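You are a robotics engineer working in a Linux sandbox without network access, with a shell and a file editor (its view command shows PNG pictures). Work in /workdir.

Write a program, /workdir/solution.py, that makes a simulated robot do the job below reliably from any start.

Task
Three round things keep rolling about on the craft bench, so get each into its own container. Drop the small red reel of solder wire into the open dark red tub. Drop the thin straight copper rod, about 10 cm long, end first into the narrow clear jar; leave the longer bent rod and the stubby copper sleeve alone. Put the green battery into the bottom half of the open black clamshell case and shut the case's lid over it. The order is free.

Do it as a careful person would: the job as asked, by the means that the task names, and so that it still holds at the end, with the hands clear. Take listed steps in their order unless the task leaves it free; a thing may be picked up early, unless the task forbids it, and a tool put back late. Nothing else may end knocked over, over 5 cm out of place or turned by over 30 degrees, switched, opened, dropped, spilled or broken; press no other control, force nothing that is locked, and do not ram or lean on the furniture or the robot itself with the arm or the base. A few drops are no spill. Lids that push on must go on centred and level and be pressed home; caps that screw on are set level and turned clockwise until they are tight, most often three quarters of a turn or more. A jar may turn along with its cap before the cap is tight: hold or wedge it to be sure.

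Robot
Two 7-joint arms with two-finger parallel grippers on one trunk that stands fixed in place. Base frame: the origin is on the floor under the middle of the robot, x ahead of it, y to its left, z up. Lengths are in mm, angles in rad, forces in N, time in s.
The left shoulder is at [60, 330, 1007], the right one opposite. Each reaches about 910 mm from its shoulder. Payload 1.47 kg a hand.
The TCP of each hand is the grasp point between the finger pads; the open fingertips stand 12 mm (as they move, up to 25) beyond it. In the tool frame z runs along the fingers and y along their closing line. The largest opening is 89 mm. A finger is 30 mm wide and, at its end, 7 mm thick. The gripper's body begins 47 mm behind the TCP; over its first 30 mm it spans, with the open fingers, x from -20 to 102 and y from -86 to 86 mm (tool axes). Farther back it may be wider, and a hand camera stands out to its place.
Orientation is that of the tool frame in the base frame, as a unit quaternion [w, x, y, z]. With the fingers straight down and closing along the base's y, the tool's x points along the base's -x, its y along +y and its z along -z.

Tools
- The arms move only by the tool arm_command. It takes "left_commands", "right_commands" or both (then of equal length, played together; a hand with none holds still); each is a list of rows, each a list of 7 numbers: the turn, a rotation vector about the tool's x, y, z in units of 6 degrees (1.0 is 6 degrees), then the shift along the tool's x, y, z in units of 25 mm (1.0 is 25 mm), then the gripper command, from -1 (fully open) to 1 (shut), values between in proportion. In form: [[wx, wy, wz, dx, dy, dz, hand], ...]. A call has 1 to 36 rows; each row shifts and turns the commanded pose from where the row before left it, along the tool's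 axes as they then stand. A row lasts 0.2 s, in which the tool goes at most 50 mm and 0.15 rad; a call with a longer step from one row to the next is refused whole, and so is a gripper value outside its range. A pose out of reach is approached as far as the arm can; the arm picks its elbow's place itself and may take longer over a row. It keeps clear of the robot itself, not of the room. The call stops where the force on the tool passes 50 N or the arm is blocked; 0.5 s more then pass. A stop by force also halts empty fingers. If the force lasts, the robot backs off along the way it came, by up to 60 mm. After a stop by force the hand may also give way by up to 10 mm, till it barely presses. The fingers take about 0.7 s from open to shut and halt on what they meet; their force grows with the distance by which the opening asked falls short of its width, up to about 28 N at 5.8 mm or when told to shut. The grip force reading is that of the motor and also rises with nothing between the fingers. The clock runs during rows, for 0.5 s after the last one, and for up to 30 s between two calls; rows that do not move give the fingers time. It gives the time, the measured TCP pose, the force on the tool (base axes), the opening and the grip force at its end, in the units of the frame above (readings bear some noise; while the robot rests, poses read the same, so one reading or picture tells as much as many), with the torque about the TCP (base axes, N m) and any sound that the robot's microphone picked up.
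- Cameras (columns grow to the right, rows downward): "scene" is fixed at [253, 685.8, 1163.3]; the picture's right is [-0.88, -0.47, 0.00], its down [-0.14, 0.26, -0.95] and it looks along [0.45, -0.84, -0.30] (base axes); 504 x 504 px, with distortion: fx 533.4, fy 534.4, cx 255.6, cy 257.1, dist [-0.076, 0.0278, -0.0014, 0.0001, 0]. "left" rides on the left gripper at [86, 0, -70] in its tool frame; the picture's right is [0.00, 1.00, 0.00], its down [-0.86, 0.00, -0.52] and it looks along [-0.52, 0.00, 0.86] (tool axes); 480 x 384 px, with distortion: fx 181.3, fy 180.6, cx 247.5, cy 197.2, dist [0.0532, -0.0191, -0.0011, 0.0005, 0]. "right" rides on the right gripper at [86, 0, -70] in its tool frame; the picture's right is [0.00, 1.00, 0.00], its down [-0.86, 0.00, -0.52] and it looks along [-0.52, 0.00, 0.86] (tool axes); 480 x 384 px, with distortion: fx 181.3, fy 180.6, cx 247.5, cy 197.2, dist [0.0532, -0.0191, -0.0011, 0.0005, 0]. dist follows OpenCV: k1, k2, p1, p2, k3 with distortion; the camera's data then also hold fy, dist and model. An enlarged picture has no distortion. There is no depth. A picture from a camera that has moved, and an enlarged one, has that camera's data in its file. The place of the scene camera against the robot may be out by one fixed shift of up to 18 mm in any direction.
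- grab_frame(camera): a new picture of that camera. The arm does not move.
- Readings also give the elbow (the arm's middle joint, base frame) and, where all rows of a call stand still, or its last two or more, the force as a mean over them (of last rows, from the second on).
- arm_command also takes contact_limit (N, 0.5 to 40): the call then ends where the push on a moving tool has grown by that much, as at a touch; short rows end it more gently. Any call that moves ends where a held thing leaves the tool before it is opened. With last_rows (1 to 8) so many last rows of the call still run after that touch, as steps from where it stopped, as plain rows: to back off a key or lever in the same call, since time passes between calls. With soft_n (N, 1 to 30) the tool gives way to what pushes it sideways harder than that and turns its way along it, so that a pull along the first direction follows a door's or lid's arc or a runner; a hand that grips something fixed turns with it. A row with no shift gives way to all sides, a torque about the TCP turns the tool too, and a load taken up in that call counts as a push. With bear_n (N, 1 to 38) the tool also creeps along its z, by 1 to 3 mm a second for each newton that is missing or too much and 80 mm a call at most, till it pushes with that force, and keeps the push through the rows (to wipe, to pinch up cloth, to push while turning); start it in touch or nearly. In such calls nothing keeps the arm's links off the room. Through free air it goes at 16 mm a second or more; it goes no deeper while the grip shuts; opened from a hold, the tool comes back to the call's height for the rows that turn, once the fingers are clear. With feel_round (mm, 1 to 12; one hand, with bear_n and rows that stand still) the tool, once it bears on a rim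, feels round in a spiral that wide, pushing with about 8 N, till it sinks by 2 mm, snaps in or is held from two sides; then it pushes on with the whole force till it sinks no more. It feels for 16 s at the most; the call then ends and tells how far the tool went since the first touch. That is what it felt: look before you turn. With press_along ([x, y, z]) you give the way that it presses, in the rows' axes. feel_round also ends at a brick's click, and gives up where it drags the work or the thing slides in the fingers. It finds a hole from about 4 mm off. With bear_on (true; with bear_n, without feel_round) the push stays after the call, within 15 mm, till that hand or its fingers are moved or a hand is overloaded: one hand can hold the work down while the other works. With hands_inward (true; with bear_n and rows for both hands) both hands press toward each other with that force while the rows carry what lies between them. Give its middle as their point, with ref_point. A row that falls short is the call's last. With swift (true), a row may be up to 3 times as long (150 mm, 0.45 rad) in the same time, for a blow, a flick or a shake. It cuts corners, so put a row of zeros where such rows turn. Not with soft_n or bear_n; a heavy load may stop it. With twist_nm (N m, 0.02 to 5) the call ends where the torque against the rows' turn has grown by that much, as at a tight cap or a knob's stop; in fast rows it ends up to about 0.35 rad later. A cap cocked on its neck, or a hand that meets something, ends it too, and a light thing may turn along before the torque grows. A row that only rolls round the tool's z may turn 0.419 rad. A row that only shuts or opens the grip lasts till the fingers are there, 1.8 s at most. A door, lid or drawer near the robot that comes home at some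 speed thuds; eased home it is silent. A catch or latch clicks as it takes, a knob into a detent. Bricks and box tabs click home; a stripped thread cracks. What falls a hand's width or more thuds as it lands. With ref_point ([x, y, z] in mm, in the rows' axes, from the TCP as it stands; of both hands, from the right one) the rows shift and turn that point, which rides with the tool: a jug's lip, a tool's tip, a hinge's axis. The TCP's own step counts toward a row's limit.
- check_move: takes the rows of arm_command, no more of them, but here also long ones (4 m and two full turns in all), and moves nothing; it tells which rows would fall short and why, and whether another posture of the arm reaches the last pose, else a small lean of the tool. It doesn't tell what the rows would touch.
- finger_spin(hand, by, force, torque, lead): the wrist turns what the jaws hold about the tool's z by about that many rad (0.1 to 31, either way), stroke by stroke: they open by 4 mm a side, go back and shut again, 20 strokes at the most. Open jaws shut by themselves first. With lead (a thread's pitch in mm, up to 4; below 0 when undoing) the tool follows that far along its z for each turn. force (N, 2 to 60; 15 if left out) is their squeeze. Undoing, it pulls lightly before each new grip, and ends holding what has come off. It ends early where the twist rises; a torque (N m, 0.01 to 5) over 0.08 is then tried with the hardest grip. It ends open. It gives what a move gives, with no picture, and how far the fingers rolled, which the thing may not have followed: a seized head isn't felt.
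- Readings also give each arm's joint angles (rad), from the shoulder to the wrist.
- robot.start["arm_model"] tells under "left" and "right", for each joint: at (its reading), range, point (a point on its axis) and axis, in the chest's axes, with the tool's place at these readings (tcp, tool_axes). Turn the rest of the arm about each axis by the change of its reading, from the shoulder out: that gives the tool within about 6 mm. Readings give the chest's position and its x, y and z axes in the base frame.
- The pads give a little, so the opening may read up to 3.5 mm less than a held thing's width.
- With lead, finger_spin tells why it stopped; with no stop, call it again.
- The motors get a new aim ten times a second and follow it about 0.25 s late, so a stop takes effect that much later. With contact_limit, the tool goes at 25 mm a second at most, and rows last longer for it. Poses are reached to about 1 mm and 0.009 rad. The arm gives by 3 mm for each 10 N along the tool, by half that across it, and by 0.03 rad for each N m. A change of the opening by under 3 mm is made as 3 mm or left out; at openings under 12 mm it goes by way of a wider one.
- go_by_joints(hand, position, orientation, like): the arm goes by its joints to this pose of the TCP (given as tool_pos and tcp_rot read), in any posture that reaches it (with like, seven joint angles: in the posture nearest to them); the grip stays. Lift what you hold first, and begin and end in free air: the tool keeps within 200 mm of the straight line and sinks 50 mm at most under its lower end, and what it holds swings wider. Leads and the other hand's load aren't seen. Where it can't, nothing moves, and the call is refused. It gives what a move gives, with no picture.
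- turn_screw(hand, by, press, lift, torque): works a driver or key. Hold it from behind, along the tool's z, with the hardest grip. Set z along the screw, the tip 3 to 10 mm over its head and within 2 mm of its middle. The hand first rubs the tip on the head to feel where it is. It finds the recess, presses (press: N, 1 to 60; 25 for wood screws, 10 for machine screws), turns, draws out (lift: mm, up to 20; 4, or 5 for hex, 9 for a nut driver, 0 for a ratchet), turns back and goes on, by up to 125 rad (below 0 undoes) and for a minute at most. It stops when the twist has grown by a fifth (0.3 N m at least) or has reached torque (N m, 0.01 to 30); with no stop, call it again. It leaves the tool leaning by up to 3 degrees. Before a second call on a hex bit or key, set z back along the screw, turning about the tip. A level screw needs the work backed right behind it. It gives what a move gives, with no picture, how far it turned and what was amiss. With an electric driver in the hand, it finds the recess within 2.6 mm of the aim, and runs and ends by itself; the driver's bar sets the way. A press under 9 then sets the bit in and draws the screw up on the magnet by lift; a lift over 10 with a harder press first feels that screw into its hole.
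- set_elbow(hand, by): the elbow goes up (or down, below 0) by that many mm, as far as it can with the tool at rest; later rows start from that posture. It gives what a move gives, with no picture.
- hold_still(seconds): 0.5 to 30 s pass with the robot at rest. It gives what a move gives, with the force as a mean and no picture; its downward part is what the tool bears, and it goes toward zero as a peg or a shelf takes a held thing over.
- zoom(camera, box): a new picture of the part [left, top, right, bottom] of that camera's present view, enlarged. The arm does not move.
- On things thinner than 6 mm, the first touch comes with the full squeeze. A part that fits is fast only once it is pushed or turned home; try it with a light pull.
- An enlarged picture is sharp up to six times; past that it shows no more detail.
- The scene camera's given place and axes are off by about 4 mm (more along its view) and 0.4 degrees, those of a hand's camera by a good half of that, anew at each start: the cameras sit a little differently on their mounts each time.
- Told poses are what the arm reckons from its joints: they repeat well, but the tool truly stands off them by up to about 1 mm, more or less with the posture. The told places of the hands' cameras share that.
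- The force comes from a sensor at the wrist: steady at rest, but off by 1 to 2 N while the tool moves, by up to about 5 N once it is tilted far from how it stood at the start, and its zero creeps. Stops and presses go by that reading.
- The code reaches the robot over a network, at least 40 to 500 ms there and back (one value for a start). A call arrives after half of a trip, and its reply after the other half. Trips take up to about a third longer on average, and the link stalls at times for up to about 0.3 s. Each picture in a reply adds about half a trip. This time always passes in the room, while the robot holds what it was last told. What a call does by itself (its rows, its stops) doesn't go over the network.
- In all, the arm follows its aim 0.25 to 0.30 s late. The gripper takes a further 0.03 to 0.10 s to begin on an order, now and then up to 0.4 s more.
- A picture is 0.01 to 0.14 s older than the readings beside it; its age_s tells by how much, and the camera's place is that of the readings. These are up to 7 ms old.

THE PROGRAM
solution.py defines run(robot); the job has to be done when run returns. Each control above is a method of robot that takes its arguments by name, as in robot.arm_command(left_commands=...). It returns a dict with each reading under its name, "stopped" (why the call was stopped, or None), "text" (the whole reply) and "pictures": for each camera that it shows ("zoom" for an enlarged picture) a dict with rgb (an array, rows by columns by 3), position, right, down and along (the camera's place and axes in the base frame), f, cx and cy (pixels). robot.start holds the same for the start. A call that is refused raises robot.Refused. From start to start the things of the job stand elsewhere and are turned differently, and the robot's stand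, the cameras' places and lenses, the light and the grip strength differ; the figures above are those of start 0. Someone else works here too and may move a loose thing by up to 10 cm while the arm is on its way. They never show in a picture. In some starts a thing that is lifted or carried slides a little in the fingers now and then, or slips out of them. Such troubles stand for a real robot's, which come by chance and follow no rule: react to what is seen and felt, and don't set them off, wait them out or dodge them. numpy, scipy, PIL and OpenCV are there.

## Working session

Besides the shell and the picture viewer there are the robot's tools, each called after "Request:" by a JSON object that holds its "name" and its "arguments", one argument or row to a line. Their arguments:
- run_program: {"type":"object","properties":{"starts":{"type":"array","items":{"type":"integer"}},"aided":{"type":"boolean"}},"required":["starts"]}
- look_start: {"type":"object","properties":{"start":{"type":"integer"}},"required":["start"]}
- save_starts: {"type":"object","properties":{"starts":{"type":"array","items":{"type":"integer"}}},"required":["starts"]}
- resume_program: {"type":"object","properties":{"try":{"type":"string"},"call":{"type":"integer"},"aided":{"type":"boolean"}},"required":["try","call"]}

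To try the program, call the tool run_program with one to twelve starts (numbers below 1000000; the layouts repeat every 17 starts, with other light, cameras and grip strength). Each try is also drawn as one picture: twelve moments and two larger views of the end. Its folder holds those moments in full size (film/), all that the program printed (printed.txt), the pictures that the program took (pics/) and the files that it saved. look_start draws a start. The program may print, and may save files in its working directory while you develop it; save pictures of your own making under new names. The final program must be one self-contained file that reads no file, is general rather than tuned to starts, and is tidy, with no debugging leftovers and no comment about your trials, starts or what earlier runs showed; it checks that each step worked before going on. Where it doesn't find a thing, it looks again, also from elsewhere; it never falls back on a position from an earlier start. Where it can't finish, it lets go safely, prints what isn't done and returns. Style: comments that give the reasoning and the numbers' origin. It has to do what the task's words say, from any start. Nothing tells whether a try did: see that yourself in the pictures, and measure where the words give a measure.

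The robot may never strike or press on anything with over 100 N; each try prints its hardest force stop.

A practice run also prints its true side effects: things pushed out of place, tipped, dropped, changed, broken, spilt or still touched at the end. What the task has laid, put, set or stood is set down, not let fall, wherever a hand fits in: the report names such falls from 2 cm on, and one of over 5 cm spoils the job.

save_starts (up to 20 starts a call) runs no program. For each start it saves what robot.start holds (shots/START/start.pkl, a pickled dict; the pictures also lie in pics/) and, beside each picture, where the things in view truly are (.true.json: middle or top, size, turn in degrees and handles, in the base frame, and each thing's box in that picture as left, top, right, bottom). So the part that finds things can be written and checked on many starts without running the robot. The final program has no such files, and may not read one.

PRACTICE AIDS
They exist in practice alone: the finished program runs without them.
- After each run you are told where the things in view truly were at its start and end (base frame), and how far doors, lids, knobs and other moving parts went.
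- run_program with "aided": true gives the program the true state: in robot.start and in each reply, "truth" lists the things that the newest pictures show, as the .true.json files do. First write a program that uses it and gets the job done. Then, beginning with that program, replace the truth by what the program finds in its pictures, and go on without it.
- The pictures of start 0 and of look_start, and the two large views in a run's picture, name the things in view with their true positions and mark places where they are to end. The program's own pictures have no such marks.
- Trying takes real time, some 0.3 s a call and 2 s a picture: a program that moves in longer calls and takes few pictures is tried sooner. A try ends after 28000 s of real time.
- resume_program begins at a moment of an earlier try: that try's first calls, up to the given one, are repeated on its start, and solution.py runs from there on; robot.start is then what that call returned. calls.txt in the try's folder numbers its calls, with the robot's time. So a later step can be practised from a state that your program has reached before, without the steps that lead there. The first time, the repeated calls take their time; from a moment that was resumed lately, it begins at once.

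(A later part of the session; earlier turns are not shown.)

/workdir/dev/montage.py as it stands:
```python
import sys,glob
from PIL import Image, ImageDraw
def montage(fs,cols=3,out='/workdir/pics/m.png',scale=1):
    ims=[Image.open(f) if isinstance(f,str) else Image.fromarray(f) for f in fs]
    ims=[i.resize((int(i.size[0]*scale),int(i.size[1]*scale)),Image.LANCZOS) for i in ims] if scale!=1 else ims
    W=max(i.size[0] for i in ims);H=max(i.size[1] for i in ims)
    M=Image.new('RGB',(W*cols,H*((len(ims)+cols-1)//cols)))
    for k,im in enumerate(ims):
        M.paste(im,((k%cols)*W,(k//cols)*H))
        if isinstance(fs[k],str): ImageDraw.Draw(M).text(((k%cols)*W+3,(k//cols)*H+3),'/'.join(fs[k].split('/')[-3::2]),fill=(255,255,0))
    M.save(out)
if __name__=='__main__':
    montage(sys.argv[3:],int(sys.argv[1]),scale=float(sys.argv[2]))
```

Request:
{"name": "run_program", "arguments": {
  "starts": [15],
  "aided": true
}}

```text
start 15: the program ran to its end; ended at 68 s after 45 calls; force stops 0; side effects: none; picture: runs/007_start15/film.png
truly, at the start (base frame, mm): solder wire reel middle [659.0, -45.0, 739.0], turned -180.0 degrees; dark red tub middle [790.0, 150.0, 767.0], turned -180.0 degrees; rechargeable battery middle [660.0, 90.0, 732.0], turned -180.0 degrees; shell case top [796.0, -136.0, 727.0], turned -162.0 degrees; short copper rod middle [730.0, 15.0, 728.0], turned -180.0 degrees; clear parts jar middle [850.0, 20.0, 771.0], turned -180.0 degrees; clamshell case lid middle [821.0, -213.0, 809.0], turned to 95.0 degrees (shut 0.0, open 95.0)
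truly, at the end (base frame, mm): solder wire reel middle [788.0, 152.0, 743.0], turned -178.0 degrees; dark red tub middle [789.0, 150.0, 767.0], turned -180.0 degrees; rechargeable battery middle [660.0, 90.0, 732.0], turned -180.0 degrees; shell case top [796.0, -136.0, 727.0], turned -162.0 degrees; short copper rod middle [852.0, 11.0, 779.0], turned -83.0 degrees; clear parts jar middle [850.0, 20.0, 771.0], turned -180.0 degrees; clamshell case lid middle [821.0, -213.0, 809.0], turned to 95.0 degrees (shut 0.0, open 95.0); grey bench mat middle [852.0, 253.0, 724.0], turned -180.0 degrees; white polishing bar middle [952.0, 147.0, 747.0], turned -152.0 degrees; yellow sandpaper packet middle [955.0, 145.0, 733.0], turned -172.0 degrees; round soldering plate middle [950.0, 115.0, 728.0], turned -180.0 degrees; bent copper rod middle [889.0, 294.0, 727.0], turned 176.0 degrees; steel scriber middle [1024.0, 274.0, 769.0], turned 161.0 degrees; black pin vice middle [1034.0, 273.0, 768.0], turned -177.0 degrees; 25 mm steel nail middle [838.0, 417.0, 728.0], turned -120.0 degrees; 30 mm steel nail middle [919.0, 394.0, 728.0], turned -160.0 degrees
truly, parts that move: clamshell case lid turns from 0 (shut) to 95 (open) degrees: 95 at the start, 95 to 95 on the way, 95 at the end
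 -0.469] {}
right t 45.8 pos [479.7, -259.9, 1028.8] aim [ 480. -260. 1030.] F [0.2, 0.4, -0.1] T [-0.06, -0.01, -0.06] w 24.8 gf 0.1 q [0.518, -0.564, -0.298, 2.557, -0.464, 0.634, 0.529] {}
left t 50.5 pos [655.2, -43.2, 876.6] aim [655.4 -43.7 876.7] F [-0.3, 0.1, 0.3] T [-0.01, -0.03, 0.01] w 75.9 gf 0.1 q [0.702, 0.785, -0.202, 1.225, 0.129, 0.976, 0.161] {}
left t 52.3 pos [655.6, -44.6, 757.7] aim [655.4 -43.7 756.7] F [-0.3, 0.1, 0.7] T [-0.03, -0.03, 0.0] w 75.9 gf 0.2 q [0.686, 0.955, -0.169, 1.283, 0.14, 0.745, 0.15] {}
left t 53.7 pos [655.8, -43.7, 757.9] aim None F [1.5, 1.0, 2.1] T [0.02, -0.05, -0.01] w 53.1 gf 24.0 q [0.686, 0.951, -0.169, 1.286, 0.14, 0.744, 0.15] {}
left t 55.4 pos [654.5, -43.6, 855.6] aim [655.4 -43.7 856.7] F [-0.2, 0.1, -1.6] T [-0.01, -0.04, 0.0] w 53.1 gf 23.9 q [0.691, 0.801, -0.18, 1.255, 0.113, 0.925, 0.162] {}
{'name': 'solder wire reel', 'centre': [658.0, -45.0, 837.0], 'size': [54.0, 53.0, 28.0], 'yaw': 180.0, 'tilt': 0, 'foot_top_z': [823.0, 851.0]}
left t 58.4 pos [785.6, 150.9, 856.4] aim [786.4 151.3 856.7] F [-0.5, 0.4, -1.0] T [-0.04, -0.07, 0.0] w 53.1 gf 23.7 q [0.302, 1.044, -0.147, 0.819, 0.161, 1.112, -0.168] {}
STOP stopped in row 19 (left hand): the force on the tool changed by as much as was asked; the commanded pose now lies on the row's line, as far along as the tool got
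left t 63.0 pos [787.1, 150.6, 773.9] aim [786.4 151.3 756.7] F [0.0, 0.6, 0.3] T [-0.09, 0.01, -0.01] w 53.1 gf 24.3 q [0.297, 1.148, -0.129, 0.866, 0.166, 0.96, -0.176] {'stopped': "stopped in row 19 (left hand): the force on the tool changed by as much as was asked; the commanded pose now lies on the row's line, as far along as the tool got"}
{'name': 'solder wire reel', 'centre': [790.0, 149.0, 755.0], 'size': [54.0, 53.0, 28.0], 'yaw': -180.0, 'tilt': 0, 'foot_top_z': [741.0, 769.0]} {'name': 'dark red tub', 'centre': [790.0, 150.0, 768.0], 'size': [132.0, 129.0, 85.0], 'yaw': -180.0, 'tilt': 0, 'foot_top_z': [725.0, 810.0]}
left t 64.2 pos [787.0, 150.6, 775.1] aim [787.1 150.6 775.9] F [-0.2, 0.1, -1.1] T [-0.01, -0.04, 0.0] w 53.1 gf 24.0 q [0.3, 1.157, -0.134, 0.846, 0.161, 0.979, -0.171] {}
left t 65.7 pos [787.4, 150.5, 777.4] aim None F [0.8, 0.5, 1.9] T [-0.1, 0.03, 0.02] w 63.9 gf 0.0 q [0.297, 1.155, -0.133, 0.841, 0.161, 0.984, -0.171] {}
left t 67.7 pos [787.1, 150.5, 921.6] aim [787.1 150.6 923.9] F [-0.1, -0.3, 0.0] T [0.03, -0.01, 0.01] w 63.9 gf 0.2 q [0.271, 1.096, -0.124, 0.538, 0.138, 1.337, -0.152] {}
```

```bash
cd /workdir; head -22 runs/007_start15/printed.txt | cut -c1-200;python3 dev/montage.py 4 0.8 $(ls runs/007_start15/pics/*.png | tail -n +4)
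```

```text
left t 4.2 pos [519.9, 259.7, 999.9] aim [ 520  260 1000] F [-0.8, 0.2, 0.1] T [-0.03, -0.1, -0.01] w 88.8 gf 0.1 q [0.623, -0.389, -0.445, 2.496, -0.525, 0.513, 0.562] {}
right t 8.5 pos [479.9, -200.5, 1030.0] aim [ 480 -200 1030] F [0.0, 0.2, -0.1] T [-0.03, -0.05, -0.04] w 88.8 gf 0.0 q [0.635, -0.489, -0.251, 2.494, -0.515, 0.668, 0.712] {}
right t 12.9 pos [695.2, 16.0, 816.2] aim [695.  15. 817.] F [-0.1, 0.2, -0.4] T [-0.03, -0.06, -0.03] w 26.9 gf 0.0 q [0.625, 0.81, -0.117, 1.443, -0.284, 0.532, 0.785] {}
right t 14.3 pos [694.7, 14.4, 762.9] aim [695.  15. 762.] F [-0.4, 0.3, 0.0] T [-0.04, -0.09, -0.04] w 26.9 gf 0.0 q [0.625, 0.911, -0.127, 1.431, -0.291, 0.452, 0.801] {}
STOP stopped in row 7 (right hand): the force on the tool changed by as much as was asked; the commanded pose now lies on the row's line, as far along as the tool got
right t 16.3 pos [695.1, 15.0, 754.1] aim [695.  15. 747.] F [-0.4, 0.4, 0.4] T [-0.08, -0.07, -0.05] w 26.9 gf 0.1 q [0.625, 0.93, -0.129, 1.421, -0.291, 0.442, 0.805] {'stopped': "stopped in row 7 (
right t 17.1 pos [694.9, 15.1, 754.2] aim [695.1  15.  754.6] F [-0.2, 0.5, 0.2] T [-0.04, -0.06, -0.05] w 26.9 gf 0.3 q [0.641, 0.93, -0.147, 1.428, -0.297, 0.431, 0.829] {}
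right t 18.8 pos [694.9, 15.0, 754.1] aim None F [-0.3, 0.4, 0.3] T [-0.06, -0.06, -0.05] w 6.0 gf 23.9 q [0.642, 0.93, -0.147, 1.429, -0.298, 0.431, 0.829] {}
{'name': 'short copper rod', 'centre': [730.0, 15.0, 728.0], 'size': [100.0, 6.0, 6.0], 'yaw': -180.0, 'tilt': 1, 'foot_top_z': [725.0, 731.0]}
right t 20.0 pos [695.2, 14.4, 784.6] aim [694.9  15.  784.1] F [0.1, 0.4, -0.5] T [-0.06, -0.02, -0.05] w 6.0 gf 22.6 q [0.623, 0.867, -0.12, 1.438, -0.284, 0.485, 0.787] {}
{'name': 'short copper rod', 'centre': [730.0, 15.0, 758.0], 'size': [100.0, 6.0, 6.0], 'yaw': -179.0, 'tilt': 1, 'foot_top_z': [754.0, 761.0]}
right t 21.8 pos [694.0, 15.5, 884.9] aim [694.9  15.  884.1] F [-0.1, 0.3, -0.2] T [-0.05, -0.04, -0.04] w 6.0 gf 23.0 q [0.62, 0.703, -0.101, 1.417, -0.26, 0.663, 0.737] {}
right t 28.4 pos [755.0, 14.1, 916.7] aim [754.7  13.7 917.1] F [0.0, 0.4, 0.1] T [-0.06, -0.03, -0.07] w 6.0 gf 23.0 q [0.686, 0.785, -0.353, 1.34, -2.255, 0.084, -0.581] {}
{'name': 'short copper rod', 'centre': [781.0, 19.0, 881.0], 'size': [100.0, 6.0, 6.0], 'yaw': 141.0, 'tilt': 90, 'foot_top_z': [831.0, 931.0]}
right t 30.2 pos [824.9, 13.4, 916.6] aim [824.7  13.7 917.1] F [0.2, 0.2, 0.0] T [-0.04, -0.02, -0.03] w 6.0 gf 23.1 q [0.602, 1.045, -0.485, 1.019, -1.515, -0.089, -1.208] {}
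{'name': 'short copper rod', 'centre': [851.0, 19.0, 882.0], 'size': [100.0, 6.0, 6.0], 'yaw': 161.0, 'tilt': 91, 'foot_top_z': [832.0, 932.0]}
STOP stopped in row 18 (right hand): the force on the tool changed by as much as was asked; the commanded pose now lies on the row's line, as far along as the tool got
right t 34.8 pos [825.0, 13.2, 837.5] aim [824.7  13.7 807.1] F [0.0, 0.6, 0.5] T [-0.05, -0.02, -0.06] w 6.0 gf 23.3 q [0.609, 1.241, -0.541, 0.808, -1.977, -0.077, -0.628] {'stopped': "stopped in ro
{'name': 'short copper rod', 'centre': [851.0, 19.0, 802.0], 'size': [100.0, 6.0, 6.0], 'yaw': 162.0, 'tilt': 91, 'foot_top_z': [752.0, 852.0]}
right t 36.2 pos [825.0, 13.9, 839.7] aim [825.   13.2 839.5] F [0.2, 0.9, 0.1] T [-0.1, -0.03, -0.11] w 6.0 gf 23.3 q [0.616, 1.241, -0.574, 0.822, -1.861, -0.094, -0.724] {}
right t 37.6 pos [825.3, 14.0, 841.2] aim None F [-0.1, 1.0, 2.1] T [-0.07, -0.09, -0.11] w 24.8 gf 0.3 q [0.614, 1.241, -0.574, 0.82, -1.864, -0.096, -0.723] {}
{'name': 'short copper rod', 'centre': [855.0, 13.0, 779.0], 'size': [100.0, 6.0, 6.0], 'yaw': -62.0, 'tilt': 88, 'foot_top_z': [729.0, 829.0]} {'name': 'clear parts jar', 'centre': [850.0, 20.0, 771.
```

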